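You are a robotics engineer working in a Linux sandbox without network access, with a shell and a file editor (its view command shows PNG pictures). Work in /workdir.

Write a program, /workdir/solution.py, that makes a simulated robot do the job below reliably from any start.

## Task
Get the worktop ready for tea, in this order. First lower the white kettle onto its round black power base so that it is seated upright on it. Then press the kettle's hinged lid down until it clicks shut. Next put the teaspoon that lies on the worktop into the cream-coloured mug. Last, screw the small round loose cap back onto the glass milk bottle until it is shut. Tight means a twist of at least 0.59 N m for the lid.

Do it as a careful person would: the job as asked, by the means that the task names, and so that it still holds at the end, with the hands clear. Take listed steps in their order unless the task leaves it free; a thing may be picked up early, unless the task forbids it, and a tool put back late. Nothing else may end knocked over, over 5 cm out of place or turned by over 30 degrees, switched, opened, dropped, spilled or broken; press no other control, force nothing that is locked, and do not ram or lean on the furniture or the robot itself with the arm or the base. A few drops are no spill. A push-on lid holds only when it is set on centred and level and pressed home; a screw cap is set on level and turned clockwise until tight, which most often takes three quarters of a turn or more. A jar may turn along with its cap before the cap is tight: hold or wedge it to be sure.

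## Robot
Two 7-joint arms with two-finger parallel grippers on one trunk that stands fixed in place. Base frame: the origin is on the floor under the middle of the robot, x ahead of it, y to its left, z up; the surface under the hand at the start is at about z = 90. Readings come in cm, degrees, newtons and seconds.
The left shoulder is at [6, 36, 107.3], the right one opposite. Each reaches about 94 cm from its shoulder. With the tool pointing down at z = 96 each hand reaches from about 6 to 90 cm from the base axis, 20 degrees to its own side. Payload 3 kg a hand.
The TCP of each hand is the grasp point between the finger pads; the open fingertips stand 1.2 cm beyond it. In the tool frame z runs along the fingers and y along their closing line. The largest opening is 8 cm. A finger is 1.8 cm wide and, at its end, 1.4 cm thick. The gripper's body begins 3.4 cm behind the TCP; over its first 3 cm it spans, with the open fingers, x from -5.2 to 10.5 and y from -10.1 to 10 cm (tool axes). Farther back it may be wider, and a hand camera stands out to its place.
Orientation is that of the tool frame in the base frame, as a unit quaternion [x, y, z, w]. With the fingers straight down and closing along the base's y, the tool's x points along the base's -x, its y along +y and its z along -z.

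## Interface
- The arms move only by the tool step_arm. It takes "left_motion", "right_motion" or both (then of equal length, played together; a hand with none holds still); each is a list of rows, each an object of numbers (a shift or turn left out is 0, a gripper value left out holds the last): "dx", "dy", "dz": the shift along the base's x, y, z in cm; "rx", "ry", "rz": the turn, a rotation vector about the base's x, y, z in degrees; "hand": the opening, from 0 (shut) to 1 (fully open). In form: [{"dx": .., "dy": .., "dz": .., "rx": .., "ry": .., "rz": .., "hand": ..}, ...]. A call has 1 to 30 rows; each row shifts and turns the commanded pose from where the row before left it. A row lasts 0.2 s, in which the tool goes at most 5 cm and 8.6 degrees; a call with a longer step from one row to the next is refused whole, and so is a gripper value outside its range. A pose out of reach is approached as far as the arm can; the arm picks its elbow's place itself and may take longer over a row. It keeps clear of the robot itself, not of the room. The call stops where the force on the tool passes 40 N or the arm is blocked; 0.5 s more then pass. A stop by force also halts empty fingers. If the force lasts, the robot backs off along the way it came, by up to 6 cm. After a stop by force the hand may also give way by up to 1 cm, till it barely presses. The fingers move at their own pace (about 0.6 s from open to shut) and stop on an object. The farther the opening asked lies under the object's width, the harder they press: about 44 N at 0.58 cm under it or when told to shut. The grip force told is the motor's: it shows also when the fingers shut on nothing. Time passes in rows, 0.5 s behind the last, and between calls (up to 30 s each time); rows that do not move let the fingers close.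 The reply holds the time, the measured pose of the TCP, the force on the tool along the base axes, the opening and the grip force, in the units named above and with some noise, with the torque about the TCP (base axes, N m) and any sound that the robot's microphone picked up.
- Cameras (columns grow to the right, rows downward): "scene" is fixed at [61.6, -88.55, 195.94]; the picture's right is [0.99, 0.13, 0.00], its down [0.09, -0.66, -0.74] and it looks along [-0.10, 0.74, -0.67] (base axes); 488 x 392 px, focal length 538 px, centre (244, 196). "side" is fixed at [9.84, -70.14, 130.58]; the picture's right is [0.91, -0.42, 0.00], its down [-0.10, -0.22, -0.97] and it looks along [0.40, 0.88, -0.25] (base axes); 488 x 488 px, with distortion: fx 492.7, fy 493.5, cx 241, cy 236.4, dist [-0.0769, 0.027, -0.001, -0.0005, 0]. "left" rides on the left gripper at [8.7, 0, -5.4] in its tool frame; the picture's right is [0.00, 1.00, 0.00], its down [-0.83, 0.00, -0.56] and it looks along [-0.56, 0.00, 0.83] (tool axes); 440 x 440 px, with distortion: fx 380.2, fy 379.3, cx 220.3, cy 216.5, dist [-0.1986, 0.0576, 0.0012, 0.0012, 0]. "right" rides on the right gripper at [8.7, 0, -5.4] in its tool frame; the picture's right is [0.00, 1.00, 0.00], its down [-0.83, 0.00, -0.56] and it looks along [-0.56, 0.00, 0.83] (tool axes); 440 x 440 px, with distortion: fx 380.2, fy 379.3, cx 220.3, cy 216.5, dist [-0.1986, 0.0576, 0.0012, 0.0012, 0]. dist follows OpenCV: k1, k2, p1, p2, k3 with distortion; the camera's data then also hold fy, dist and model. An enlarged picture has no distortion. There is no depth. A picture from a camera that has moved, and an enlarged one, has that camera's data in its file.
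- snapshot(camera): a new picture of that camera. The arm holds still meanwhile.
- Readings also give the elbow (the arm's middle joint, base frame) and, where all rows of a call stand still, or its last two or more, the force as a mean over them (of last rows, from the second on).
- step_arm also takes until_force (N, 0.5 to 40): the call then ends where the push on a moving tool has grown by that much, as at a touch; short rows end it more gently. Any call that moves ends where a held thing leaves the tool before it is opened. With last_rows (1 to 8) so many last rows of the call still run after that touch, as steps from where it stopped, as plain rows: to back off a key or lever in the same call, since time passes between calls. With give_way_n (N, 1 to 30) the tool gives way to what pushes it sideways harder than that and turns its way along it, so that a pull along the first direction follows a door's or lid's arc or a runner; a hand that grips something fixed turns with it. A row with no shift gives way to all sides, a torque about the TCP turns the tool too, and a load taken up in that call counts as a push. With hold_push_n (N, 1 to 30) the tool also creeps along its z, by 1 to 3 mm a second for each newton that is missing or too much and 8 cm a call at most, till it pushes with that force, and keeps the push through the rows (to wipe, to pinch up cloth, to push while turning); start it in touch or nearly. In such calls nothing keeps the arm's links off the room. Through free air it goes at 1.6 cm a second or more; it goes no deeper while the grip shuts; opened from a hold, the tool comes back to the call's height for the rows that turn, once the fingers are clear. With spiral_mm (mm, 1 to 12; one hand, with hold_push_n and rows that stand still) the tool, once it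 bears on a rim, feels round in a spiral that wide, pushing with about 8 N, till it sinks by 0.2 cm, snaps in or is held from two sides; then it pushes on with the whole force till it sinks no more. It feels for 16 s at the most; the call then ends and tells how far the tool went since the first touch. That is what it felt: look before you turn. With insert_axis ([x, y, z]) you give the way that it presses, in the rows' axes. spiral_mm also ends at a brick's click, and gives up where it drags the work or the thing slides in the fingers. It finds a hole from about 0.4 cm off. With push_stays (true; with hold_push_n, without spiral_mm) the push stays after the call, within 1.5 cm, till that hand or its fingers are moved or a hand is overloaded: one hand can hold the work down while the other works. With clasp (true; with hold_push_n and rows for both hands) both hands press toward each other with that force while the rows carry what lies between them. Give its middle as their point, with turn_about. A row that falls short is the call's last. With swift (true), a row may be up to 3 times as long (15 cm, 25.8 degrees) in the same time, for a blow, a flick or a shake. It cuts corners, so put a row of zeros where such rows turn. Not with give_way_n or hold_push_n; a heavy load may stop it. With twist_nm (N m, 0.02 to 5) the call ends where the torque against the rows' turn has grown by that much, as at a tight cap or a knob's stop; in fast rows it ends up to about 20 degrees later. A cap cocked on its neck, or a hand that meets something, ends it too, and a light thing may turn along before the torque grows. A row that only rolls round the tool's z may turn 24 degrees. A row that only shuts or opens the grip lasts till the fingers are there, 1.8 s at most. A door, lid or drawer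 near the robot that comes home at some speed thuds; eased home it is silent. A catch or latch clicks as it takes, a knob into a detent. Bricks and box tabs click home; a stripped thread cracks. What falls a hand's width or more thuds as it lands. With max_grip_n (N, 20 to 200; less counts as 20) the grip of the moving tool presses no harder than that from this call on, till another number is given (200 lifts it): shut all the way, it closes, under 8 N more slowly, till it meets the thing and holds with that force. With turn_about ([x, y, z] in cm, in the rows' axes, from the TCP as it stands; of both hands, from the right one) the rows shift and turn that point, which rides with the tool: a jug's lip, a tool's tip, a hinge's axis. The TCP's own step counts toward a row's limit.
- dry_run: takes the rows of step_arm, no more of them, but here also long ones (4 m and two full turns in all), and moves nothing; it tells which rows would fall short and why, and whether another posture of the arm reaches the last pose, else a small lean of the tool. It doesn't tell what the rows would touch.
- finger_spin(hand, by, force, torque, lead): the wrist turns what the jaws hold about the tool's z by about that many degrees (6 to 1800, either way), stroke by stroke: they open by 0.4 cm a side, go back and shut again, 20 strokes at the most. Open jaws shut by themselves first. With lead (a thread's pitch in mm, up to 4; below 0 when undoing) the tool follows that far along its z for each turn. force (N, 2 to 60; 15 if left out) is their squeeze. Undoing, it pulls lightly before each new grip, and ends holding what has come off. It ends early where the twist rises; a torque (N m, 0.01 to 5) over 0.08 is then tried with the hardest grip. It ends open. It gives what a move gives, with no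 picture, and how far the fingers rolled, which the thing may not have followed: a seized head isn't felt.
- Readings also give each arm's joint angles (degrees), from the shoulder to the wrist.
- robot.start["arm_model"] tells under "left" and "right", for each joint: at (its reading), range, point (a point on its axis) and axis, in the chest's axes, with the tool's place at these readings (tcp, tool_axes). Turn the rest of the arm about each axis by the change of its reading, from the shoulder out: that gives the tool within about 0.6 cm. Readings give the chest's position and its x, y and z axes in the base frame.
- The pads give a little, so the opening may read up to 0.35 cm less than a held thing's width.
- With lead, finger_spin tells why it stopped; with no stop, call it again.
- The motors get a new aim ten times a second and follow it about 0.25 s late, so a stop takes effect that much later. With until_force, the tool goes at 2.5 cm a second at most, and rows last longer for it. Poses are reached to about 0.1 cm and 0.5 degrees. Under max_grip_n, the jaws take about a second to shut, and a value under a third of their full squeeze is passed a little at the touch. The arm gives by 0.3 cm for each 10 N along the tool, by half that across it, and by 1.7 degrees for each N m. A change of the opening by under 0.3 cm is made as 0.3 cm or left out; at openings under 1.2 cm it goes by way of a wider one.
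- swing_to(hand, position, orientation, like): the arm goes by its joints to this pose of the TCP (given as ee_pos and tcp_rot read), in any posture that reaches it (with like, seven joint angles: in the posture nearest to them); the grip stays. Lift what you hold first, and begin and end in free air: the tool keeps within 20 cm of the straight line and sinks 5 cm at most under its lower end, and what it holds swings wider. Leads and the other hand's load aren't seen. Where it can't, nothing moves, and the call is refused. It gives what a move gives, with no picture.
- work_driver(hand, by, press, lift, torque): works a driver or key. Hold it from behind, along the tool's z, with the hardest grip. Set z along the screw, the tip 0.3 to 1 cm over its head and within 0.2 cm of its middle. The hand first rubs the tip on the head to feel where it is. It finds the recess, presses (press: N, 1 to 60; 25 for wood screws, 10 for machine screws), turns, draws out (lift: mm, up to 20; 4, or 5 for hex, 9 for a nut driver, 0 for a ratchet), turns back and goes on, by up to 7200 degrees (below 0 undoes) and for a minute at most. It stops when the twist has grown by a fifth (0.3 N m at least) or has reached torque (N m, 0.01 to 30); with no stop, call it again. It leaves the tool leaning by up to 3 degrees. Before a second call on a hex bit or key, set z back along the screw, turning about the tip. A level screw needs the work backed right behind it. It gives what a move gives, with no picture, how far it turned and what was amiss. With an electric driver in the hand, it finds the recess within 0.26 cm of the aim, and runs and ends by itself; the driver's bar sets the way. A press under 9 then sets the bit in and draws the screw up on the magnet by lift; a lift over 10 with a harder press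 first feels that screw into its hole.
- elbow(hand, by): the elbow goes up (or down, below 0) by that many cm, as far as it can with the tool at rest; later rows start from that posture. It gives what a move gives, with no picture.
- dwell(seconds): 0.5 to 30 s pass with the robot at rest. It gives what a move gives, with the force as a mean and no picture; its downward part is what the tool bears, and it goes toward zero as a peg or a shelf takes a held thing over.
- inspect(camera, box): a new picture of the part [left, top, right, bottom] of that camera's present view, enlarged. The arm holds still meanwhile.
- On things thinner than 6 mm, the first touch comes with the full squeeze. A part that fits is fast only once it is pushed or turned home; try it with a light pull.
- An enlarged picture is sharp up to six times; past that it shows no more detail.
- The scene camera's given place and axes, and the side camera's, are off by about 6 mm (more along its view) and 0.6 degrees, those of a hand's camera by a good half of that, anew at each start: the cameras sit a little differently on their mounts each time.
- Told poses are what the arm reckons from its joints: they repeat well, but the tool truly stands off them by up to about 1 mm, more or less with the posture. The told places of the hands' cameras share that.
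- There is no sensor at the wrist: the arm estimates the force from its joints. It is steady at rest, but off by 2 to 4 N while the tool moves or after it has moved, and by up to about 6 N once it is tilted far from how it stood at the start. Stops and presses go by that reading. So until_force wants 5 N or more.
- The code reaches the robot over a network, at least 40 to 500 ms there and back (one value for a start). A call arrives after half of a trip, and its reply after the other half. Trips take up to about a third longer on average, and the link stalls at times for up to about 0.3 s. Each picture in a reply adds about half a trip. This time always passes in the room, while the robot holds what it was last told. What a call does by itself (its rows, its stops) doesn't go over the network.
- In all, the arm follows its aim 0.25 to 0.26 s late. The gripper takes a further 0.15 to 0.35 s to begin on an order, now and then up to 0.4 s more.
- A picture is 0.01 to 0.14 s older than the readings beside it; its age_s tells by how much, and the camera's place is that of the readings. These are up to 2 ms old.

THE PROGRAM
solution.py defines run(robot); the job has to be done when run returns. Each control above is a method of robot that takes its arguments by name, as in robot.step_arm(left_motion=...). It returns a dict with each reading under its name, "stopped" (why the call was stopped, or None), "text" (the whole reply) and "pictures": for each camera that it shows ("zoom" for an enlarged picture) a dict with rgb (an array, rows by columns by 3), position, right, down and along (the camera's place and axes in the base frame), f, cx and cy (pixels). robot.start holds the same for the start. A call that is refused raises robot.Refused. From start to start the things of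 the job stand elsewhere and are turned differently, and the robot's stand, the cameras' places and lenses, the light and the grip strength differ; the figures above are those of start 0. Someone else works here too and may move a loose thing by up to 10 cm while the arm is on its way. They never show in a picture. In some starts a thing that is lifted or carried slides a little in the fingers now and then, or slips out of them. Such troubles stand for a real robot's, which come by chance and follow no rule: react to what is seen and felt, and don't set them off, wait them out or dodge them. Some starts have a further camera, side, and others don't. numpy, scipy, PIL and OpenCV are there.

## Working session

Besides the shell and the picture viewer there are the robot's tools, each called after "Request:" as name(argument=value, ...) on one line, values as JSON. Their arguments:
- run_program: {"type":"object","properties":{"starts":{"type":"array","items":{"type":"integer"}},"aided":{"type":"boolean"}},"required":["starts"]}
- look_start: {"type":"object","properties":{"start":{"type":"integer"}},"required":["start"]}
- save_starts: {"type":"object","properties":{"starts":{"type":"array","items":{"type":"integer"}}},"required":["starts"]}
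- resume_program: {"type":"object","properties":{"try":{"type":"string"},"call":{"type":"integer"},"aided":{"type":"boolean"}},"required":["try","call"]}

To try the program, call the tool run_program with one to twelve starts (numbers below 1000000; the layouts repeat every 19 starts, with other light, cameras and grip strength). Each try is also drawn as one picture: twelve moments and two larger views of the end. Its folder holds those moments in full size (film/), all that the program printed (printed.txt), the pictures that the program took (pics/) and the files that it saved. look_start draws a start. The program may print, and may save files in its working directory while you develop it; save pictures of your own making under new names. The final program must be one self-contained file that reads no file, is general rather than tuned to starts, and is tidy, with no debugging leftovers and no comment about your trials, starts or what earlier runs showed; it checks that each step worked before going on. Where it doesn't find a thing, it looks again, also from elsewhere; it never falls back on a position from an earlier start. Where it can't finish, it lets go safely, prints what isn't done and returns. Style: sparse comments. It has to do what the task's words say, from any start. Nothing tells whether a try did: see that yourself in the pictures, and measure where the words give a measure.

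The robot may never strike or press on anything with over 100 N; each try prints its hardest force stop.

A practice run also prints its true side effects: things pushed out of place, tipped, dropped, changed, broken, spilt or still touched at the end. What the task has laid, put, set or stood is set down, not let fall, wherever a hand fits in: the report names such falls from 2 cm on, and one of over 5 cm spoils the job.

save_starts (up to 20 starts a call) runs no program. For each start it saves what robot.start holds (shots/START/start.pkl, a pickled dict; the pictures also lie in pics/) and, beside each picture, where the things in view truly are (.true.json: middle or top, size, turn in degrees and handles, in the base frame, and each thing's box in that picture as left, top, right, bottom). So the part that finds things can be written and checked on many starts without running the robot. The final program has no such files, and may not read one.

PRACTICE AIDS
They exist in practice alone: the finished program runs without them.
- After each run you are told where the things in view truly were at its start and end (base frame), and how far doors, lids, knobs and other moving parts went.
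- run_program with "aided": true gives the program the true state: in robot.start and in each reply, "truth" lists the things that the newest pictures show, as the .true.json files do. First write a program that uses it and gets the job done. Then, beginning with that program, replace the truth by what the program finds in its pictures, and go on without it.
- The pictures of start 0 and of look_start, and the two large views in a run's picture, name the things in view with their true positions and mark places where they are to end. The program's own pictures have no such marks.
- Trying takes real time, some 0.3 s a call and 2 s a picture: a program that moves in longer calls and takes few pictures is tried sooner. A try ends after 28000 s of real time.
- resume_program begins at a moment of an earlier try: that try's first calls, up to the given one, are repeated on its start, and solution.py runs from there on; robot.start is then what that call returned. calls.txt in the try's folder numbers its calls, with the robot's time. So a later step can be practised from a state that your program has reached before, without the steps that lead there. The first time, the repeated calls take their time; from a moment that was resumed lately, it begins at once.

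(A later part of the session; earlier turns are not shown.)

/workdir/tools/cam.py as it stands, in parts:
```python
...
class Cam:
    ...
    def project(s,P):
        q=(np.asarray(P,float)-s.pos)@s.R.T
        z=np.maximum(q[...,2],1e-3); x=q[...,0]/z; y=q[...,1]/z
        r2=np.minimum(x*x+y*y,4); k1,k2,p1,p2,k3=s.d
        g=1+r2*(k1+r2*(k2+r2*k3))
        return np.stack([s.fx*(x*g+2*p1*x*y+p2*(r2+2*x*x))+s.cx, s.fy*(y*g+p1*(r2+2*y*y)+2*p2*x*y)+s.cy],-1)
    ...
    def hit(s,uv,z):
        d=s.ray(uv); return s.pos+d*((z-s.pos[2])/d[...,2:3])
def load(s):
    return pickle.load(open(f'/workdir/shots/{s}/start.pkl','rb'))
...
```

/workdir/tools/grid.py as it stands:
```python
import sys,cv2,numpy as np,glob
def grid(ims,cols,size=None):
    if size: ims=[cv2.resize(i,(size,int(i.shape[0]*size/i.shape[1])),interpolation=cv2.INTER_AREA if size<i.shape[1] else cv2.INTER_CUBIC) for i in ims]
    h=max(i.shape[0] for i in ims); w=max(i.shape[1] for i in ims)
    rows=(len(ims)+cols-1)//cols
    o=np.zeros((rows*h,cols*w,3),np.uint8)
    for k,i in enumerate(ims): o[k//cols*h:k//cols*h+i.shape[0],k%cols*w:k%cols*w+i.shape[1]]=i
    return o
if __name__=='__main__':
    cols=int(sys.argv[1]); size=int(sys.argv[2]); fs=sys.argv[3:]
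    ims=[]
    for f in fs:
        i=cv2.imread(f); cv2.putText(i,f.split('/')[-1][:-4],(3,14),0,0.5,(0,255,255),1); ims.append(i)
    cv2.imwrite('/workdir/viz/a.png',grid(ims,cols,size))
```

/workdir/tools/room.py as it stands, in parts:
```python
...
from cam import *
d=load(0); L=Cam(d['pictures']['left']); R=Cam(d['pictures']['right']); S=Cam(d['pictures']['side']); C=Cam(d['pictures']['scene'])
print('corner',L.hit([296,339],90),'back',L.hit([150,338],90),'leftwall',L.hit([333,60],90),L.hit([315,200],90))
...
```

View /workdir/runs/004_start7/film.png

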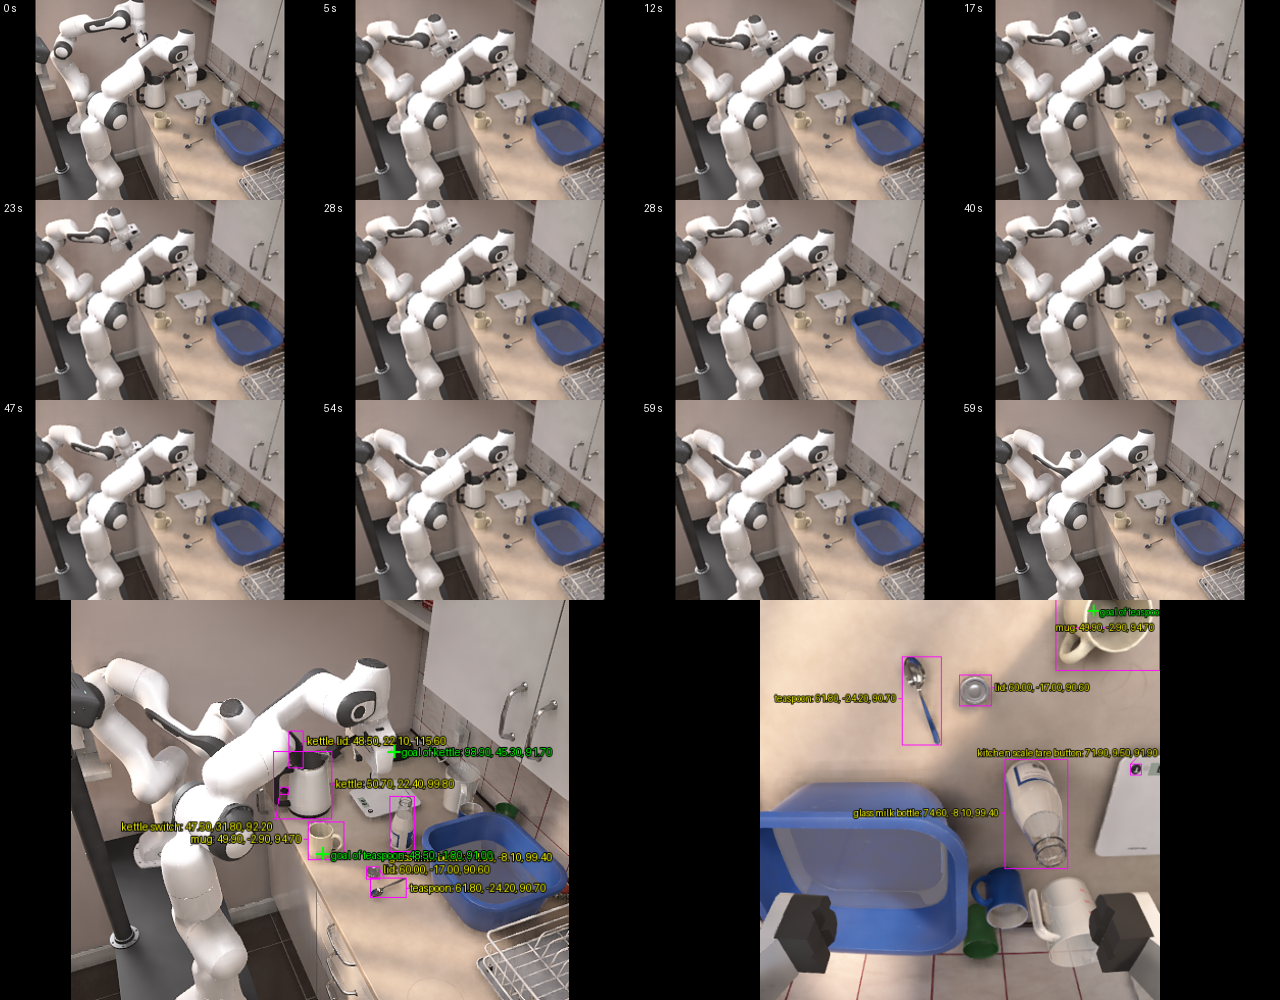

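```bash
cd /workdir; mkdir -p src; cat > src/a_head.py <<'E'
"""Tea things: seat the kettle, shut its lid, put the teaspoon in the mug, cap the milk bottle.

Lengths are in cm, angles in degrees, forces in N, all in the robot's base frame.
"""
import itertools

import cv2
import numpy as np
from scipy import ndimage
from scipy.optimize import least_squares
from scipy.spatial.transform import Rotation

TOP = 90.0
UP = np.array([0.0, 0.0, 1.0])
HANDS = ("left", "right")
RNG = np.random.default_rng(1)


class Trouble(Exception):
    """A step did not go as planned."""


# ---------------------------------------------------------------- geometry

def norm(v):
    return np.linalg.norm(v, axis=-1)


def unit(v):
    v = np.asarray(v, float)
    return v / np.maximum(norm(v), 1e-9)[..., None]


def heading(angle):
    a = np.radians(angle)
    return np.stack([np.cos(a), np.sin(a), np.zeros_like(a)], -1)


def bearing(v):
    return np.degrees(np.arctan2(v[..., 1], v[..., 0]))


def wrap(angle):
    return (angle + 180.0) % 360.0 - 180.0


def at_height(p, z):
    return np.array([p[0], p[1], z], float)


def turn(axis, angle):
    return Rotation.from_rotvec(np.radians(angle) * unit(axis)).as_matrix()


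def turn_between(a, b):
    """Rotation vector, in degrees, that takes orientation a to b."""
    return np.degrees(Rotation.from_matrix(b @ np.swapaxes(a, -1, -2)).as_rotvec())


def frame(position, axes=np.eye(3)):
    T = np.eye(4)
    T[:3, :3], T[:3, 3] = axes, position
    return T


def apply(T, points):
    return np.asarray(points, float) @ T[:3, :3].T + T[:3, 3]


def shifted(T, by):
    return frame(T[:3, 3] + by, T[:3, :3])


def backed(T, distance):
    return shifted(T, -distance * T[:3, 2])


def tool_pose(position, azimuth, lean=0.0, roll=0.0):
    """Fingers lean from straight down toward the azimuth; at roll 0 the camera is on the underside."""
    axes = turn(UP, azimuth) @ turn([0, 1, 0], -lean) @ np.diag([-1.0, 1.0, -1.0]) @ turn(UP, roll)
    return frame(position, axes)


def between(a, b, step=2.5, angle=6.0):
    """Poses on the straight way from a (left out) to b."""
    shift, spin = b[:3, 3] - a[:3, 3], turn_between(a[:3, :3], b[:3, :3])
    n = int(max(1, np.ceil(norm(shift) / step), np.ceil(norm(spin) / angle)))
    return [frame(a[:3, 3] + f * shift, turn(spin, f * norm(spin)) @ a[:3, :3])
            for f in np.arange(1, n + 1) / n]


def through(poses, step=2.5, angle=6.0):
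    return [T for a, b in zip(poses, poses[1:]) for T in between(a, b, step, angle)]

E
cat > src/b_arm.py <<'E'

# ---------------------------------------------------------------- arm model

# Balls (joint, x, y, z, radius) that cover the right arm at zero readings, from its shoulder.
LINK_BALLS = np.array([
    (1, 0, -7.5, 0, 6.0), (1, 0, -2, -6, 6.5), (1, 0, 0, -14, 6.5), (1, 0, 0, -24, 8.0),
    (2, 0, 7.5, 0, 6.0), (2, 0, 3, 6, 6.5), (2, 0, 0, 13, 6.2), (2, 0, 0, 19, 6.2),
    (3, 1, 1, 25, 6.2), (3, 5, 3.5, 29, 6.0), (3, 8.2, 6, 31.6, 5.8),
    (4, 8.2, -6, 31.6, 5.8), (4, 8.2, 0, 31.6, 5.8), (4, 4, -3.5, 35, 6.0), (4, 0.3, -0.5, 40, 6.2),
    (5, 0, 0.5, 47, 6.2), (5, 0, 5, 52, 4.8), (5, 0, 7.7, 57, 3.8), (5, 0, 8.7, 62.5, 4.0),
    (5, 0, 8.2, 70, 5.2), (5, 0, 3, 70, 5.5),
    (6, 0, -1, 70, 5.2), (6, -8.8, 0, 66, 5.0), (6, -7.5, 0, 71, 5.4), (7, -8.8, 0, 77, 4.8)], float)
# Balls (x, y, z, radius) in the tool frame: hand body, wrist buttons, camera and its mount.
HAND_BALLS = np.array(
    [(0, y, -5.4, 2.3) for y in np.linspace(-8.2, 8.2, 7)]
    + [(0, y, -8.0, 3.0) for y in np.linspace(-7.6, 7.6, 5)]
    + [(0, 6.2, -12.2, 3.0), (0, -6.2, -12.2, 3.0), (9.0, 0, -5.8, 2.0), (6.0, 0, -7.8, 1.4)]
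    + [(-4.0, y, z, 1.5) for y in (-1.0, 1.0) for z in (-5.6, -7.6)], float)


def finger_balls(opening):
    return np.array([(0, s * (opening / 2 + y), z, r) for s in (-1, 1)
                     for y, z, r in ((0.7, 0.3, 1.0), (1.2, -2.0, 1.4))], float)


class Arm:
    """Kinematics of one arm, for many postures at once."""

    def __init__(self, model, chest, mirrored):
        self.low, self.high = np.array(model["range"], float).T
        self.axes = unit(model["axis"])
        self.points = np.array(model["point"], float) + chest
        self.shoulder = self.points[0].copy()
        self.tcp = frame(np.array(model["tcp"]) + chest,
                         Rotation.from_matrix(np.array(model["tool_axes"]).T).as_matrix())
        links = self.links(-np.array(model["at"], float)[None])[0]
        self.axes = np.einsum("jab,jb->ja", links[:, :3, :3], self.axes)
        self.points = np.array([apply(T, p) for T, p in zip(links, self.points)])
        self.tcp = links[6] @ self.tcp
        self.ball_link = LINK_BALLS[:, 0].astype(int) - 1
        self.ball_place = LINK_BALLS[:, 1:4] * [1, -1 if mirrored else 1, 1] + self.shoulder

    def links(self, q):
        a = np.radians(q)[..., None, None]
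        K = np.cross(np.eye(3), self.axes[:, None, :])
        T = np.zeros(q.shape + (4, 4))
        T[..., :3, :3] = np.eye(3) + np.sin(a) * K + (1 - np.cos(a)) * (K @ K)
        T[..., :3, 3] = self.points - (T[..., :3, :3] @ self.points[..., None])[..., 0]
        T[..., 3, 3] = 1
        for j in range(1, 7):
            T[:, j] = T[:, j - 1] @ T[:, j]
        return T

    def pose(self, q):
        return self.links(np.asarray(q, float)[None])[0, 6] @ self.tcp

    def jacobian(self, q):
        """Tool poses and Jacobians per radian, with 30 cm of shift weighed like one radian."""
        links = self.links(q)
        tool = links[:, 6] @ self.tcp
        axes = (links[..., :3, :3] @ self.axes[..., None])[..., 0]
        points = (links[..., :3, :3] @ self.points[..., None])[..., 0] + links[..., :3, 3]
        J = np.concatenate([np.cross(axes, tool[:, None, :3, 3] - points) / 30, axes], -1)
        return tool, J.transpose(0, 2, 1)

    def solve(self, goal, q, rounds=40, damping=0.05):
        """Damped least squares from the postures q; gives the postures and which of them arrived."""
        q = np.array(q, float)
        for k in range(rounds + 1):
            tool, J = self.jacobian(q)
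            miss = np.concatenate([(goal[..., :3, 3] - tool[:, :3, 3]) / 30,
                                   np.radians(turn_between(tool[:, :3, :3], goal[..., :3, :3]))], -1)
            if k == rounds or norm(miss).max() < 3e-4:
                break
            miss *= np.minimum(1, 0.5 / np.maximum(norm(miss), 1e-9))[:, None]
            Jt = J.transpose(0, 2, 1)
            q += np.degrees(Jt @ np.linalg.solve(J @ Jt + damping ** 2 * np.eye(6), miss[..., None]))[..., 0]
            q = np.clip(q, self.low, self.high)
        return q, norm(miss) < 4e-3

    def postures(self, goal, near=None, tries=48):
        """Distinct postures that reach a pose."""
        seeds = RNG.uniform([-100, -60, -100, 25, -150, 0, self.low[6]],
                            [100, 80, 100, 160, 150, 160, self.high[6]], (tries, 7))
        if near is not None:
            seeds[:8] = near + RNG.normal(0, 15, (8, 7)) * (np.arange(8) > 0)[:, None]
        q, arrived = self.solve(goal, seeds)
        kept = []
        for one in q[arrived]:
            if all(np.abs(one - other).max() > 10 for other in kept):
                kept.append(one)
        return np.array(kept).reshape(-1, 7)

    def follow(self, q, poses):
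        """Postures (start, pose, joint) along a path, and for which starts it stays smooth and in reach."""
        track, good = [], np.ones(len(q), bool)
        for T in poses:
            new, arrived = self.solve(T, q, rounds=5, damping=0.02)
            good &= arrived & (np.abs(new - q).max(1) < 25)
            q = new
            track.append(q)
        return np.stack(track, 1), good

    def slack(self, q):
        return np.minimum(q - self.low, self.high - q).min(-1)

    def balls(self, q, carried):
        """Centres (posture, ball, xyz) and radii of the arm's balls, then of those riding on the tool."""
        links = self.links(q)
        own, tool = links[:, self.ball_link], links[:, 6] @ self.tcp
        centres = (own[..., :3, :3] @ self.ball_place[..., None])[..., 0] + own[..., :3, 3]
        riding = carried[:, :3] @ tool[:, :3, :3].transpose(0, 2, 1) + tool[:, None, :3, 3]
        return np.concatenate([centres, riding], 1), np.r_[LINK_BALLS[:, 4], carried[:, 3]]


# ---------------------------------------------------------------- obstacles and path planning

class Obstacles:
    """Boxes in the room's frame, upright cylinders and balls."""

    def __init__(self, room, boxes=(), cylinders=(), balls=()):
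        self.into_room = np.linalg.inv(room)
        self.boxes = np.array(boxes, float).reshape(-1, 3, 2)
        self.cylinders = np.array(cylinders, float).reshape(-1, 5)
        self.balls = np.array(balls, float).reshape(-1, 4)

    def distance(self, points):
        best = np.full(points.shape[:-1], 99.0)
        local = apply(self.into_room, points)
        for box in self.boxes:
            out = np.abs(local - box.mean(1)) - (box[:, 1] - box[:, 0]) / 2
            best = np.minimum(best, norm(np.maximum(out, 0)) + np.minimum(out.max(-1), 0))
        for x, y, radius, low, high in self.cylinders:
            side = np.hypot(points[..., 0] - x, points[..., 1] - y) - radius
            end = np.abs(points[..., 2] - (low + high) / 2) - (high - low) / 2
            best = np.minimum(best, np.hypot(np.maximum(side, 0), np.maximum(end, 0))
                              + np.minimum(np.maximum(side, end), 0))
        if len(self.balls):
            best = np.minimum(best, (spacing(points, self.balls[:, :3]) - self.balls[:, 3]).min(-1))
        return best


def spacing(a, b):
    square = (a * a).sum(-1)[..., None] + (b * b).sum(-1)[..., None, :] - 2 * a @ np.swapaxes(b, -1, -2)
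    return np.sqrt(np.maximum(square, 0))


class Space:
    """The room that one arm, its hand and its load have among the obstacles."""

    def __init__(self, arm, obstacles, opening=8.0, load=(), fingers=True):
        self.arm, self.obstacles = arm, obstacles
        tips = finger_balls(opening) if fingers else np.zeros((0, 4))
        self.carried = np.vstack([HAND_BALLS, tips, np.reshape(load, (-1, 4))])

    def clearance(self, q):
        """Least gap for each posture; the arm's links count with an extra margin."""
        centres, radii = self.arm.balls(q.reshape(-1, 7), self.carried)
        n = len(LINK_BALLS)
        gaps = self.obstacles.distance(centres[:, 4:]) - radii[4:]
        gaps[:, :n - 4] -= 1.0
        least = gaps.min(1)
        for near, far, allowed in ((slice(0, 8), slice(19, None), -1.5), (slice(8, 19), slice(n, None), 0.0)):
            own = spacing(centres[:, near], centres[:, far]) - radii[near, None] - radii[far]
            least = np.minimum(least, own.min((1, 2)) + allowed)
        return least.reshape(q.shape[:-1])

    def tool_clearance(self, poses):
        poses = np.reshape(poses, (-1, 4, 4))
        centres = self.carried[:, :3] @ poses[:, :3, :3].transpose(0, 2, 1) + poses[:, None, :3, 3]
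        return (self.obstacles.distance(centres) - self.carried[:, 3]).min(1)

    def route(self, start, goal, margin=2.5, rounds=1500):
        """Postures from start to goal, joined by straight joint moves (bidirectional RRT), or None."""
        ends = self.clearance(np.array([start, goal])) - 0.15

        def free(a, b):
            q = np.linspace(a, b, int(np.abs(b - a).max() / 2.0) + 2)
            need = np.minimum(margin, np.minimum(ends[0] + 0.08 * norm(q - start),
                                                 ends[1] + 0.08 * norm(q - goal)))
            return (self.clearance(q) >= need).all()

        def grow(tree, target):
            nodes, parents = tree
            i = int(np.argmin(norm(np.array(nodes) - target)))
            new = nodes[i] + (target - nodes[i]) * min(1.0, RNG.uniform(15, 70) / max(norm(target - nodes[i]), 1e-6))
            if not free(nodes[i], new):
                return None
            nodes.append(new)
            parents.append(i)
            return new

        def chain(tree):
            i, out = len(tree[0]) - 1, []
            while i >= 0:
                out.append(tree[0][i])
                i = tree[1][i]
            return out

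        if free(start, goal):
            return [start, goal]
        trees = [([start], [-1]), ([goal], [-1])]
        for k in range(rounds):
            spread = 30 + 0.1 * k
            target = start + RNG.uniform() * (goal - start) + RNG.normal(0, spread, 7)
            new = grow(trees[k % 2], np.clip(target, self.arm.low + 4, self.arm.high - 4))
            reached = new
            while reached is not None:
                reached = grow(trees[1 - k % 2], new)
                if reached is not None and norm(reached - new) < 1e-6:
                    return self.shorten(chain(trees[0])[::-1] + chain(trees[1])[1:], free)
        return None

    @staticmethod
    def shorten(path, free):
        for _ in range(40):
            if len(path) < 3:
                break
            i, j = np.sort(RNG.choice(len(path) - 1, 2, replace=False))
            a, b = (path[k] + RNG.uniform() * (path[k + 1] - path[k]) for k in (i, j))
            if free(a, b):
                path = path[:i + 1] + [a, b] + path[j + 1:]
        out, i = [path[0]], 0
        while i < len(path) - 1:
            i = next(j for j in range(len(path) - 1, i, -1) if j == i + 1 or free(path[i], path[j]))
            out.append(path[i])
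        return out

E
cat > tools/core.py <<'E'
import glob
for _f in sorted(glob.glob('/workdir/src/*.py')):
    exec(compile(open(_f).read(),_f,'exec'),globals())
E
python3 - <<'E'
import sys,time; sys.path.insert(0,'/workdir/tools')
from core import *
from cam import load
d=load(7)
for h in HANDS:
    A=Arm(d['arm_model'][h],np.array(d['chest position']),h=='left')
    print(np.round(A.points-A.shoulder,2).tolist(), np.round(A.axes,3).tolist(), np.round(A.tcp,2).tolist())
    print(A.pose(d[h+'_joint angles'])[:3,3],d[h+'_ee_pos'])
A=Arm(d['arm_model']['left'],np.array(d['chest position']),True)
for q in ([37,-40,-4,120,-22,92,-49],[39,-42,-5,125,-24,88,-55],[35,-42,-3,126,-22,87,-58],[33,-40,-3,153,-29,55,-45]):
    c,r=A.balls(np.array([q],float),HAND_BALLS); print(A.pose(q)[:3,3],(c[0,:,1]+r).max(),np.argmax(c[0,:,1]+r))
q=np.array([[-29.5,-16.1,23.9,89.5,6.6,105.1,-4.7]]); T=A.pose(q[0])
tr,g=A.follow(q,[shifted(T,[x,0,0]) for x in (2,4,6)]); print(np.round(tr[0],1))
q=np.array([[-104.7,-35.8,66.4,74.6,36.7,116.2,-24.8]]); T=A.pose(q[0])
tr,g=A.follow(q,[shifted(T,[-x,0,0]) for x in (2,4,6)]); print(np.round(tr[0],1))
t=time.time(); print(len(A.postures(T)),time.time()-t)
E
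```

```text
[[0.0, 0.0, 0.0], [-0.0, 0.0, 0.0], [0.0, -0.0, 31.6], [8.25, -0.0, 31.6], [0.01, 0.0, 69.99], [0.01, 0.0, 69.99], [-8.79, 0.01, 80.69]] [[0.0, 0.0, -1.0], [-0.0, 1.0, 0.0], [0.0, -0.0, -1.0], [0.0, 1.0, -0.0], [-0.0, -0.0, -1.0], [-0.0, 1.0, -0.0], [-0.0, -0.0, -1.0]] [[1.0, -0.0, 0.0, -2.79], [0.0, 1.0, 0.0, 36.02], [-0.0, -0.0, 1.0, 197.98], [0.0, 0.0, 0.0, 1.0]]
[ 43.76669146  21.04900657 136.77859181] [43.74, 20.97, 136.76]
[[0.0, 0.0, 0.0], [0.0, 0.0, 0.0], [-0.0, 0.0, 31.6], [8.25, 0.0, 31.6], [-0.0, 0.0, 70.01], [-0.0, 0.0, 70.01], [-8.79, 0.0, 80.71]] [[0.0, 0.0, 1.0], [-0.0, 1.0, 0.0], [0.0, -0.0, 1.0], [-0.0, 1.0, -0.0], [0.0, 0.0, 1.0], [-0.0, 1.0, -0.0], [0.0, 0.0, 1.0]] [[1.0, 0.0, 0.0, -2.79], [-0.0, 1.0, 0.0, -35.98], [-0.0, -0.0, 1.0, 198.0], [0.0, 0.0, 0.0, 1.0]]
[ 54.25170427 -19.13222846 133.25129402] [54.24, -19.14, 133.3]
[ 39.05147939  24.67683108 133.40194967] 55.68979158596519 11
[ 39.23925773  24.38287321 131.2505319 ] 56.7378442386088 11
[ 39.21701629  24.6132294  130.60220628] 55.83661879965069 11
[ 41.76701803  21.68197255 112.12387241] 54.95464950496389 11
[[-29.5 -12.2  25.3  85.8   5.3 105.1  -3.3]
 [-29.3  -8.   26.8  81.8   3.7 105.3  -1.8]
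 [-28.8  -3.6  28.2  77.3   1.7 105.8  -0.2]]
[[-99.4 -37.3  61.   79.1  36.1 116.1 -26.5]
 [-95.1 -39.2  56.1  83.   35.8 116.4 -28.3]
 [-91.6 -41.3  51.8  86.6  35.5 116.9 -30. ]]
21 0.015756607055664062
```

```bash
cd /workdir; cat > src/c_rig.py <<'E'

# ---------------------------------------------------------------- the robot

class Rig:
    """The robot's controls, in poses and postures."""

    def __init__(self, robot):
        self.robot, self.read = robot, dict(robot.start)
        chest = np.array(robot.start["chest position"])
        self.arms = {hand: Arm(robot.start["arm_model"][hand], chest, hand == "left") for hand in HANDS}

    def call(self, name, **arguments):
        try:
            reply = getattr(self.robot, name)(**arguments)
        except self.robot.Refused as refusal:
            raise Trouble(f"{name} was refused: {refusal}") from refusal
        self.read.update(reply)
        return reply

    def pose(self, hand):
        return frame(self.read[hand + "_ee_pos"], Rotation.from_quat(self.read[hand + "_tcp_rot"]).as_matrix())

    def joints(self, hand):
        return np.array(self.read[hand + "_joint angles"], float)

    def opening(self, hand):
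        return self.read[hand + "_gripper_width"]

    def force(self, hand, seconds=0.6):
        return np.array(self.call("dwell", seconds=seconds)[hand + "_mean force"])

    def rows(self, hand, rows, **options):
        return self.call("step_arm", **{hand + "_motion": rows}, **options)

    def grip(self, hand, opening, limit=200):
        self.rows(hand, [{"hand": float(np.clip(opening / 8, 0, 1))}, {}, {}], max_grip_n=limit)
        return self.opening(hand)

    def glide(self, hand, poses, **options):
        """Takes the tool through the poses, one a row; gives the last reply."""
        rows = []
        for a, b in zip([self.pose(hand)] + poses, poses):
            for c, d in itertools.pairwise([a] + between(a, b, 4.8, 8.3)):
                change = np.r_[d[:3, 3] - c[:3, 3], turn_between(c[:3, :3], d[:3, :3])]
                rows.append(dict(zip(("dx", "dy", "dz", "rx", "ry", "rz"), map(float, change))))
        for part in np.array_split(np.arange(len(rows)), -(-len(rows) // 30)):
            reply = self.rows(hand, [rows[i] for i in part], **options)
            if reply["stopped"]:
                break
        return reply

    def line(self, hand, goal, step=2.5, angle=6.0, **options):
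        return self.glide(hand, between(self.pose(hand), goal, step, angle), **options)

    def swing(self, hand, q):
        goal = self.arms[hand].pose(q)
        return self.call("swing_to", hand=hand, position=goal[:3, 3].tolist(), like=[float(a) for a in q],
                         orientation=Rotation.from_matrix(goal[:3, :3]).as_quat().tolist())

    def travel(self, hand, path):
        """Follows a joint path in swings that each keep near their straight line."""
        arm = self.arms[hand]
        for a, b in itertools.pairwise(path):
            for n in itertools.count(int(np.abs(b - a).max() // 100) + 1):
                q = np.linspace(a, b, 8 * n + 1)
                tips = (arm.links(q)[:, 6] @ arm.tcp)[:, :3, 3]
                parts = [tips[8 * k:8 * k + 9] for k in range(n)]
                if all(norm(p - np.linspace(p[0], p[-1], 9)).max() < 9
                       and p[:, 2].min() > min(p[0, 2], p[-1, 2]) - 3 for p in parts):
                    break
            for stop in q[8::8]:
                reply = self.swing(hand, stop)
                if reply["stopped"] or np.abs(self.joints(hand) - stop).max() > 15:
                    raise Trouble(f"the {hand} arm left its way: {reply['stopped']}")

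E
cat > exp/lib.py <<'E'
import sys,time; sys.path.insert(0,'/workdir/tools')
from core import *
from cam import Cam
np.set_printoptions(precision=2,suppress=True,linewidth=200)
BOXES=[[(0,50),(-300,50),(0,300)],[(-300,50),(0,50),(0,300)],[(-73,0),(-300,0),(0,90)],[(-40,0),(-140,-49),(139,300)],[(-23,0),(-60,0),(142,300)],
       [(-49,0),(-130,-72),(90,105)],[(-46,-23),(-50,-31),(90,92)],[(-21,0),(-75,-44),(90,106)],[(-45,-37),(-12,-4),(90,96)]]
class B(Rig):
    def __init__(s,robot,corner,ang=0):
        Rig.__init__(s,robot); s.room=frame([*corner,0],turn(UP,ang)); s.t0=time.time()
    def call(s,name,**k):
        r=Rig.call(s,name,**k); s.last=r
        if r['stopped']: print('  STOPPED',name,r['stopped'])
        return r
    def show(s,h,tag=''):
        r=s.last
        extra={k:v for k,v in r.items() if not k.startswith(('left_','right_','chest','truth','pictures','text','left joints','right joints','stop','hardest')) and k not in('t',)}
        print(tag,'t',r.get('t'),'(%.0f)'%(time.time()-s.t0),'p',s.pose(h)[:3,3],'F',r.get(h+'_mean force',r.get(h+'_force')),'T',r.get(h+'_wrist_torque'),'w',r.get(h+'_gripper_width'),'ff',r.get(h+'_finger_force'),'q',np.round(s.joints(h)).astype(int).tolist(),extra or '')
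    def snap(s,c): return Cam(s.call('snapshot',camera=c)['pictures'][c])
    def zoom(s,c,P,rad,cam=None):
        if cam is None: cam=Cam(s.robot.start['pictures'][c]) if c in('side','scene') and c in s.robot.start['pictures'] else s.snap(c)
        u=cam.project(P); w=rad*cam.fx/np.linalg.norm(P-cam.pos)
        H,W=cam.rgb.shape[:2]; w=min(w,H/2-1); u=np.clip(u,w,[W-w,H-w])
        return Cam(s.call('inspect',camera=c,box=[int(u[0]-w),int(u[1]-w),int(u[0]+w),int(u[1]+w)])['pictures']['zoom'])
    def thing(s,n):
        for t in s.read['truth']:
            if t['name']==n: return t
    def space(s,h,cyl=(),**k):
        o=HANDS[1-HANDS.index(h)]
        c,r=s.arms[o].balls(s.joints(o)[None],np.vstack([HAND_BALLS,finger_balls(8)]))
        return Space(s.arms[h],Obstacles(s.room,BOXES,list(cyl)+[(-13,0,7,0,165)],np.c_[c[0],r+2]),**k)
    def plan(s,h,poses,sp,sp2=None):
        A=s.arms[h]; q=A.postures(poses[0],s.joints(h),100)
        tr,g=A.follow(q,through(poses,3,8) if len(poses)>1 else poses)
        c=np.minimum(sp.clearance(q),(sp2 or sp).clearance(tr).min(1)); sl=A.slack(tr).min(1)
        sc=np.minimum(c,4)+np.minimum(sl,20)*.15-norm(q-s.joints(h))*.005-100*~g
        i=np.argmax(sc); print('plan',len(q),g.sum(),c[i],sl[i],q[i].round()); assert g[i] and c[i]>0
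        return q[i]
    def go(s,h,q,sp):
        p=sp.route(s.joints(h),q); s.travel(h,p); print('route',len(p),'err',np.abs(s.joints(h)-q).max())
E
cat > solution.py <<'E'
import sys; sys.path.insert(0,'/workdir/exp')
from lib import *
def run(robot):
    b=B(robot,(109.5,60.5)); h='left'
    k=b.thing('kettle'); d=heading(k['yaw']); ax=np.array([*k['centre'][:2],90])-3.1*d
    def kt(): 
        b.zoom('side',ax+10*UP,25); k=b.thing('kettle'); print('   kettle',k['centre'],k['yaw'],k['tilt'],b.thing('kettle lid')['now'])
    cyl=[(*ax[:2],8,90,122),(*(ax+12*d)[:2],2,90,109)]
    G=tool_pose(ax+11.4*d+17.0*UP,k['yaw']+180,40,180)
    G2=tool_pose(ax+11.4*d+17.0*UP,k['yaw']+180,40,0)
    sp=b.space(h,cyl)
    q=b.plan(h,[backed(G2,9),G2,shifted(G2,8*UP)],sp,b.space(h))
    b.go(h,q,sp); b.show(h,'pre'); b.snap(h)
    b.line(h,G2,1.5); b.force(h); b.show(h,'at')
    b.grip(h,0); b.show(h,'grip'); kt()
    for i in range(4):
        b.line(h,shifted(b.pose(h),UP*[1,1,2,4][i]),0.5); b.force(h); b.show(h,'lift'); kt()
    b.snap(h)
    b.force(h,10); b.show(h,'lift'); kt()
    b.line(h,G2,0.5); b.show(h,'down'); kt()
    b.grip(h,6); b.show(h,'open'); kt()
    b.line(h,backed(G2,9))
E
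```

```text
(no output)
```

Request:
run_program(starts=[9], aided=true)

```text
start 9: the program ran to its end; ended at 53 s after 30 calls; force stops 1, the hardest at 40 N; side effects: none; picture: runs/005_start9/film.png
truly, at the start (base frame, cm): kettle middle [45.2, 48.2, 99.8], turned -91.0 degrees; kettle base top [98.3, 44.5, 91.7], turned -139.0 degrees; kettle lid middle [45.2, 46.1, 115.6], turned to 81.8 degrees (shut 0.0, open 82.0); teaspoon middle [43.4, 5.7, 90.7], turned -69.0 degrees; mug middle [55.8, 10.2, 94.7], turned 50.0 degrees; glass milk bottle middle [67.4, -1.3, 99.4], turned -1.0 degrees; kettle switch middle [35.5, 46.1, 92.2], turned to 0.0 degrees (shut 0.0, open 14.0); dial middle [69.0, 53.0, 94.8], turned to 0.0 degrees (shut 0.0, open 355.0)
truly, at the end (base frame, cm): kettle middle [45.3, 37.0, 99.8], turned -92.0 degrees; kettle base top [98.3, 44.5, 91.7], turned -139.0 degrees; kettle lid middle [45.4, 39.8, 109.9], turned to -0.0 degrees (shut 0.0, open 82.0); teaspoon middle [43.4, 5.7, 90.7], turned -69.0 degrees; mug middle [55.8, 10.2, 94.7], turned 50.0 degrees; glass milk bottle middle [67.4, -1.3, 99.4], turned -1.0 degrees; kettle switch middle [35.6, 34.9, 92.2], turned to 0.0 degrees (shut 0.0, open 14.0); dial middle [69.0, 53.0, 94.8], turned to 0.0 degrees (shut 0.0, open 355.0); kitchen scale tare button middle [66.9, 14.5, 91.9], slid to -0.0 (shut 0.0, open 0.2); kitchen timer middle [69.0, 53.0, 91.7], turned -75.0 degrees; kitchen scale middle [75.5, 20.0, 90.9], turned -90.0 degrees
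truly, parts that move: kettle lid turns from 0 (shut) to 82 (open) degrees: 81.8 at the start, -0 to 81.8 on the way, -0 at the end; kettle switch turns from 0 (shut) to 14 (open) degrees: 0 at the start, 0 to 0 on the way, 0 at the end; dial turns from 0 (shut) to 355 (open) degrees: 0 at the start, 0 to 0 on the way, 0 at the end; kitchen scale tare button slides from 0 (shut) to 2 (open) mm: -0 at the start, -0 to -0 on the way, -0 at the end
plan 17 13 3.9954366810036257 23.44018174023283 [ 140.   42. -130.  139.   -9.   71.   94.]
route 6 err 4.385325595755734
pre t 10.1 (13) p [ 44.96  34.15 113.87] F [-1.3, -1.6, -2.0] T [0.49, -0.02, -0.13] w 8.0 ff 0.1 q [136, 46, -127, 139, -5, 71, 90] {'head pan, tilt': [24.4, 34.8]}
at t 14.4 (19) p [ 45.06  39.84 107.03] F [-1.07, -1.74, -3.56] T [0.54, -0.02, -0.01] w 8.0 ff 0.0 q [131, 43, -125, 149, -7, 57, 91] {'head pan, tilt': [24.4, 34.8]}
grip t 16.5 (22) p [ 45.05  39.83 107.03] F [-1.25, -1.81, -3.58] T [0.55, 0.0, 0.01] w 2.38 ff 51.1 q [131, 43, -125, 149, -7, 57, 91] {'head pan, tilt': [24.4, 34.8]}
   kettle [45.2, 48.2, 99.8] -91.0 0 81.8
lift t 20.1 (29) p [ 45.11  39.87 108.03] F [-2.79, -2.53, -8.46] T [0.46, -0.22, -0.1] w 2.38 ff 50.7 q [131, 43, -126, 148, -7, 58, 90] {'head pan, tilt': [24.4, 34.8]}
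   kettle [45.3, 47.9, 100.4] -91.0 3 81.8
lift t 23.7 (37) p [ 45.1   39.88 109.03] F [-1.8, -2.32, -8.84] T [0.47, 0.04, -0.08] w 2.38 ff 50.7 q [132, 44, -127, 147, -7, 59, 89] {'head pan, tilt': [24.4, 34.8]}
   kettle [45.3, 47.4, 100.9] -91.0 6 81.7
lift t 27.7 (45) p [ 45.1   39.88 111.03] F [-0.81, -0.06, -8.16] T [0.05, 0.04, -0.11] w 2.38 ff 51.5 q [132, 44, -129, 146, -8, 62, 88] {'head pan, tilt': [24.4, 34.8]}
   kettle [45.2, 46.3, 102.0] -91.0 14 81.6
lift t 32.5 (57) p [ 45.04  39.9  115.01] F [-1.42, -0.63, -11.29] T [0.06, -0.01, -0.01] w 2.38 ff 51.2 q [133, 46, -132, 142, -8, 66, 85] {'head pan, tilt': [24.4, 34.8]}
   kettle [45.1, 43.2, 104.6] -91.0 32 81.3
lift t 44.8 (80) p [ 45.04  39.9  115.01] F [-1.5, -0.61, -11.27] T [0.05, -0.02, -0.01] w 2.38 ff 50.6 q [133, 46, -132, 142, -8, 66, 85] {'head pan, tilt': [24.4, 34.8]}
   kettle [45.1, 43.2, 104.5] -91.0 32 81.3
  STOPPED step_arm stopped in row 8 (left hand): the force on the tool passed its limit at 40 N (the readings are from after the stop); the commanded pose is now the measured one
down t 47.9 (87) p [ 45.5   38.92 113.95] F [-1.7, -1.9, -4.9] T [0.12, -0.31, 0.06] w 2.38 ff 51.4 q [132, 47, -129, 142, -7, 65, 86] {'head pan, tilt': [24.4, 34.8]}
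   kettle [45.4, 42.6, 103.7] -91.0 30 81.1
open t 51.0 (93) p [ 45.48  38.94 113.95] F [-2.2, -1.55, -3.43] T [0.47, -0.15, 0.01] w 5.98 ff 0.0 q [132, 47, -129, 142, -7, 65, 86] {'head pan, tilt': [24.4, 34.8], 'heard': 'click'}
   kettle [45.3, 37.0, 99.8] -92.0 0 -0.0
```

```bash
cd /workdir; python3 - <<'E'
import sys; sys.path.insert(0,'/workdir/tools')
from cam import *
for s in range(19):
    d=load(s); out=[]
    for c in ('left','side','scene'):
        C=Cam(d['pictures'][c]); a=C.rgb.astype(float)
        m=((a[...,0]>2.2*a[...,1])&(a[...,0]>60)).astype(np.uint8)
        n,l,st,ce=cv2.connectedComponentsWithStats(m)
        for i in range(1,n):
            if st[i,4]>40:
                p=C.hit(ce[i],95.3)
                if np.linalg.norm(p[:2])<125 and p[1]>30: out.append((c,np.round(p[:2],1).tolist()))
    print(s,out)
for s,pts in ((5,[[10,355],[400,55]]),(15,[[100,315],[375,5]])):
    C=Cam(load(s)['pictures']['right']); 
    if s==5: pts=[[100,327],[430,62]]
    p=C.hit(pts,90); print(p, np.degrees(np.arctan2(*(p[1]-p[0])[[1,0]]))-90)
E
```

```text
0 [('left', [68.7, 47.6]), ('side', [69.9, 49.8]), ('scene', [69.4, 49.7])]
1 [('left', [68.5, 52.4]), ('side', [67.3, 60.8]), ('scene', [66.4, 52.2])]
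2 [('left', [64.1, 57.9]), ('side', [64.2, 58.5])]
3 [('left', [68.0, 52.8]), ('side', [69.4, 55.9])]
4 [('left', [63.7, 47.5]), ('side', [64.8, 51.6]), ('scene', [64.9, 46.1])]
5 [('left', [20.3, 90.9]), ('side', [21.3, 90.3]), ('scene', [20.3, 89.8])]
6 [('left', [68.8, 48.1]), ('side', [68.9, 48.6]), ('scene', [69.4, 47.0])]
7 [('left', [73.5, 48.0]), ('side', [74.0, 48.2])]
8 [('left', [69.2, 53.2]), ('side', [68.2, 50.1]), ('scene', [68.6, 49.3])]
9 [('left', [68.6, 52.9]), ('side', [68.8, 53.4]), ('scene', [71.2, 55.5])]
10 [('left', [70.0, 46.9]), ('side', [68.2, 48.8]), ('scene', [69.6, 47.7])]
11 [('left', [73.6, 47.5]), ('side', [73.9, 51.0])]
12 [('left', [73.3, 53.2]), ('scene', [72.9, 53.2])]
13 [('left', [74.2, 48.5]), ('side', [73.9, 54.4]), ('scene', [73.5, 49.7])]
14 [('left', [68.5, 52.7]), ('side', [68.7, 53.1]), ('scene', [69.0, 53.9])]
15 [('left', [21.6, 89.6]), ('side', [19.9, 92.9]), ('scene', [22.9, 88.4])]
16 [('left', [65.0, 47.9]), ('side', [64.2, 50.6]), ('scene', [62.7, 47.0])]
17 [('left', [63.3, 48.2]), ('side', [65.5, 49.9])]
18 [('left', [69.3, 53.0]), ('side', [68.8, 52.6]), ('scene', [69.4, 53.1])]
[[ 83.68330946 -17.94166842  90.        ]
 [ 32.72058714  32.98196634  90.        ]] 45.02198088396824
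[[ 89.51667877 -22.15449255  90.        ]
 [ 27.00148785  26.38127809  90.        ]] 52.1748207379361
```

```bash
cd /workdir; cat >> exp/lib.py <<'E'
TIMER={0:(69,48),1:(69,53),2:(64,58),3:(69,53),4:(64,48),6:(69,48),7:(74,48),8:(69,53),9:(69,53),10:(69,48),11:(74,48),12:(74,53),13:(74,48),14:(69,53),16:(64,48),17:(64,48),18:(69,53)}
def corner(s):
    s%=19
    return ((44,124.2),45) if s in(5,15) else ((TIMER[s][0]+40.5,TIMER[s][1]+7.5),0)
def cyls(th):
    k=th['kettle']; d=heading(k['yaw']); ax=np.array([*k['centre'][:2],90])-3.1*d
    m=th['mug']; mc=np.array(m['centre'])-1.9*heading(m['yaw']); b=th['glass milk bottle']['centre']
    kc=[(*ax[:2],7.8,90,98),(*ax[:2],7.0,98,110),(*(ax+12.6*d)[:2],1.5,93,109)]+[(*(ax+5.8*d+s*np.cross(UP,d))[:2],2,110,121) for s in(-4,0,4)]
    return ax,kc,[(*mc[:2],4,90,99.5),(*(mc+5.5*heading(m['yaw']))[:2],2.2,92,99),(*b[:2],3.6,90,102),(*b[:2],2.4,102,109)]
E
cat > solution.py <<'E'
import sys; sys.path.insert(0,'/workdir/exp')
from lib import *
def run(robot):
    b=B(robot,*corner(17)); h='left'
    k=b.thing('kettle'); d=heading(k['yaw']); ax,kc,oc=cyls({t['name']:t for t in robot.start['truth']})
    def kt(): 
        b.zoom('side',ax+13*UP,25); k=b.thing('kettle'); print('   kettle',k['centre'],k['yaw'],k['tilt'],b.thing('kettle lid')['now'])
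    g=ax+9.0*d+18.0*UP
    for roll in (90,-90):
        G=tool_pose(g,k['yaw']-68+180,90,roll)
        if G[:3,0]@d>0: break
    sp=b.space(h,kc+oc,opening=4.6)
    b.grip(h,4.6)
    q=b.plan(h,[backed(G,8),G,shifted(G,8*UP)],sp,b.space(h,oc))
    b.go(h,q,sp); b.show(h,'pre'); b.snap(h)
    b.line(h,G,1); b.force(h); b.show(h,'at'); b.snap(h)
    b.grip(h,0); b.show(h,'grip'); kt()
    for i in range(3):
        b.line(h,shifted(b.pose(h),UP*[1,2,4][i]),0.5); b.force(h); b.show(h,'lift'); kt()
    b.snap(h)
    b.force(h,10); b.show(h,'lift'); kt()
    b.line(h,G,0.5,until_force=12); b.show(h,'down'); kt()
    b.grip(h,4.6); b.show(h,'open'); kt()
    b.line(h,backed(G,9))
E
```

```text
(no output)
```

Request:
run_program(starts=[17], aided=true)

```text
start 17: the program ran to its end; ended at 51 s after 26 calls; force stops 0; side effects: none; picture: runs/006_start17/film.png
truly, at the start (base frame, cm): kettle middle [43.4, 36.3, 99.8], turned -4.0 degrees; kettle base top [94.5, 41.4, 91.7], turned 133.0 degrees; kettle lid middle [45.6, 36.2, 115.6], turned to 81.8 degrees (shut 0.0, open 82.0); teaspoon middle [44.8, -7.4, 90.7], turned 48.0 degrees; mug middle [46.3, 6.6, 94.7], turned 77.0 degrees; glass milk bottle middle [69.9, -4.6, 99.4], turned -118.0 degrees; kettle switch middle [45.2, 26.5, 92.2], turned to 0.0 degrees (shut 0.0, open 14.0)
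truly, at the end (base frame, cm): kettle middle [43.8, 36.1, 99.8], turned -4.0 degrees; kettle base top [94.5, 41.4, 91.7], turned 133.0 degrees; kettle lid middle [46.0, 36.0, 115.6], turned to 82.0 degrees (shut 0.0, open 82.0); teaspoon middle [44.8, -7.4, 90.7], turned 48.0 degrees; mug middle [46.3, 6.6, 94.7], turned 77.0 degrees; glass milk bottle middle [69.9, -4.6, 99.4], turned -118.0 degrees; kettle switch middle [45.7, 26.3, 92.2], turned to 0.0 degrees (shut 0.0, open 14.0); kitchen scale tare button middle [61.9, 9.5, 91.9], slid to -0.0 (shut 0.0, open 0.2); dial middle [64.0, 48.0, 94.8], turned to 0.0 degrees (shut 0.0, open 355.0); kitchen scale middle [70.5, 15.0, 90.9], turned -90.0 degrees; kitchen timer middle [64.0, 48.0, 91.7], turned -75.0 degrees
truly, parts that move: kettle lid turns from 0 (shut) to 82 (open) degrees: 81.8 at the start, 81.8 to 82 on the way, 82 at the end; kettle switch turns from 0 (shut) to 14 (open) degrees: 0 at the start, 0 to 0 on the way, 0 at the end; kitchen scale tare button slides from 0 (shut) to 2 (open) mm: -0 at the start, -0 to -0 on the way, -0 at the end; dial turns from 0 (shut) to 355 (open) degrees: 0 at the start, 0 to 0 on the way, 0 at the end
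plan 18 16 3.8466113868264946 52.43143636048998 [  22.   24.   11.  105.  -55.  129. -126.]
route 3 err 1.684359592432104
pre t 7.5 (9) p [ 51.74  28.25 108.02] F [0.2, 2.0, 3.7] T [-0.46, -0.34, 0.03] w 4.59 ff 0.0 q [23, 24, 10, 105, -55, 129, -127] {'head pan, tilt': [17.6, 45.2]}
at t 12.7 (16) p [ 49.33  35.89 107.98] F [-1.45, 1.07, 4.31] T [-0.41, -0.45, 0.0] w 4.59 ff 0.1 q [18, 15, 8, 119, -58, 121, -126] {'head pan, tilt': [17.6, 45.2]}
grip t 15.4 (22) p [ 49.38  35.88 107.95] F [-0.29, 1.42, 4.73] T [-0.56, -0.27, -0.05] w 2.57 ff 40.9 q [18, 15, 8, 119, -58, 121, -126] {'head pan, tilt': [17.6, 45.2]}
   kettle [43.5, 36.3, 99.8] -4.0 0 81.8
lift t 19.3 (30) p [ 49.37  35.92 109.02] F [-1.02, 1.09, -5.67] T [-0.27, -0.91, -0.11] w 2.54 ff 41.0 q [18, 14, 8, 119, -58, 122, -127] {'head pan, tilt': [17.6, 45.2]}
   kettle [43.8, 36.3, 100.7] -4.0 2 81.8
lift t 23.4 (36) p [ 49.35  35.96 110.98] F [0.06, 2.74, -5.51] T [-0.44, -0.9, 0.19] w 2.54 ff 41.0 q [18, 12, 8, 118, -59, 123, -129] {'head pan, tilt': [17.6, 45.2]}
   kettle [43.8, 36.3, 102.6] -4.0 2 81.8
lift t 28.4 (44) p [ 49.32  35.96 114.93] F [-0.57, 1.36, -6.33] T [-0.46, -0.95, -0.04] w 2.54 ff 41.1 q [19, 9, 8, 117, -61, 125, -134] {'head pan, tilt': [17.6, 45.2]}
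   kettle [43.8, 36.3, 106.6] -4.0 2 81.8
lift t 40.7 (63) p [ 49.32  35.96 114.93] F [-0.56, 1.35, -6.31] T [-0.46, -0.94, -0.05] w 2.54 ff 40.9 q [19, 9, 8, 117, -61, 125, -134] {'head pan, tilt': [17.6, 45.2]}
   kettle [43.8, 36.3, 106.6] -4.0 2 81.8
  STOPPED step_arm stopped in row 14 (left hand): the force on the tool changed by as much as was asked; the commanded pose now lies on the row's line, as far along as the tool got
down t 45.6 (71) p [ 49.35  35.76 108.26] F [-0.6, 3.0, -4.1] T [-0.37, -1.04, 0.12] w 2.54 ff 40.9 q [18, 15, 8, 118, -57, 122, -127] {'head pan, tilt': [17.6, 45.2]}
   kettle [43.7, 36.1, 100.0] -4.0 1 81.8
open t 48.1 (76) p [ 49.33  35.77 108.29] F [-0.14, 2.34, 2.6] T [-0.43, -0.39, 0.06] w 4.65 ff 0.1 q [18, 15, 8, 118, -57, 122, -126] {'head pan, tilt': [17.6, 45.2]}
   kettle [43.8, 36.1, 99.8] -4.0 0 82.0
```

```bash
cd /workdir; ls runs/006_start17/pics | tr '\n' ' '; P=runs/006_start17/pics; python3 tools/grid.py 3 440 $(ls $P/0[01][1-9]_left.png $P/0*zoom.png | head -6)
```

```text
000_left.json 000_left.png 000_right.json 000_right.png 000_scene.json 000_scene.png 000_side.json 000_side.png 005_left.json 005_left.png 009_left.json 009_left.png 011_zoom.json 011_zoom.png 015_zoom.json 015_zoom.png 019_zoom.json 019_zoom.png 022_zoom.json 022_zoom.png 024_left.json 024_left.png 027_zoom.json 027_zoom.png 029_zoom.json 029_zoom.png 032_zoom.json 032_zoom.png 
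```

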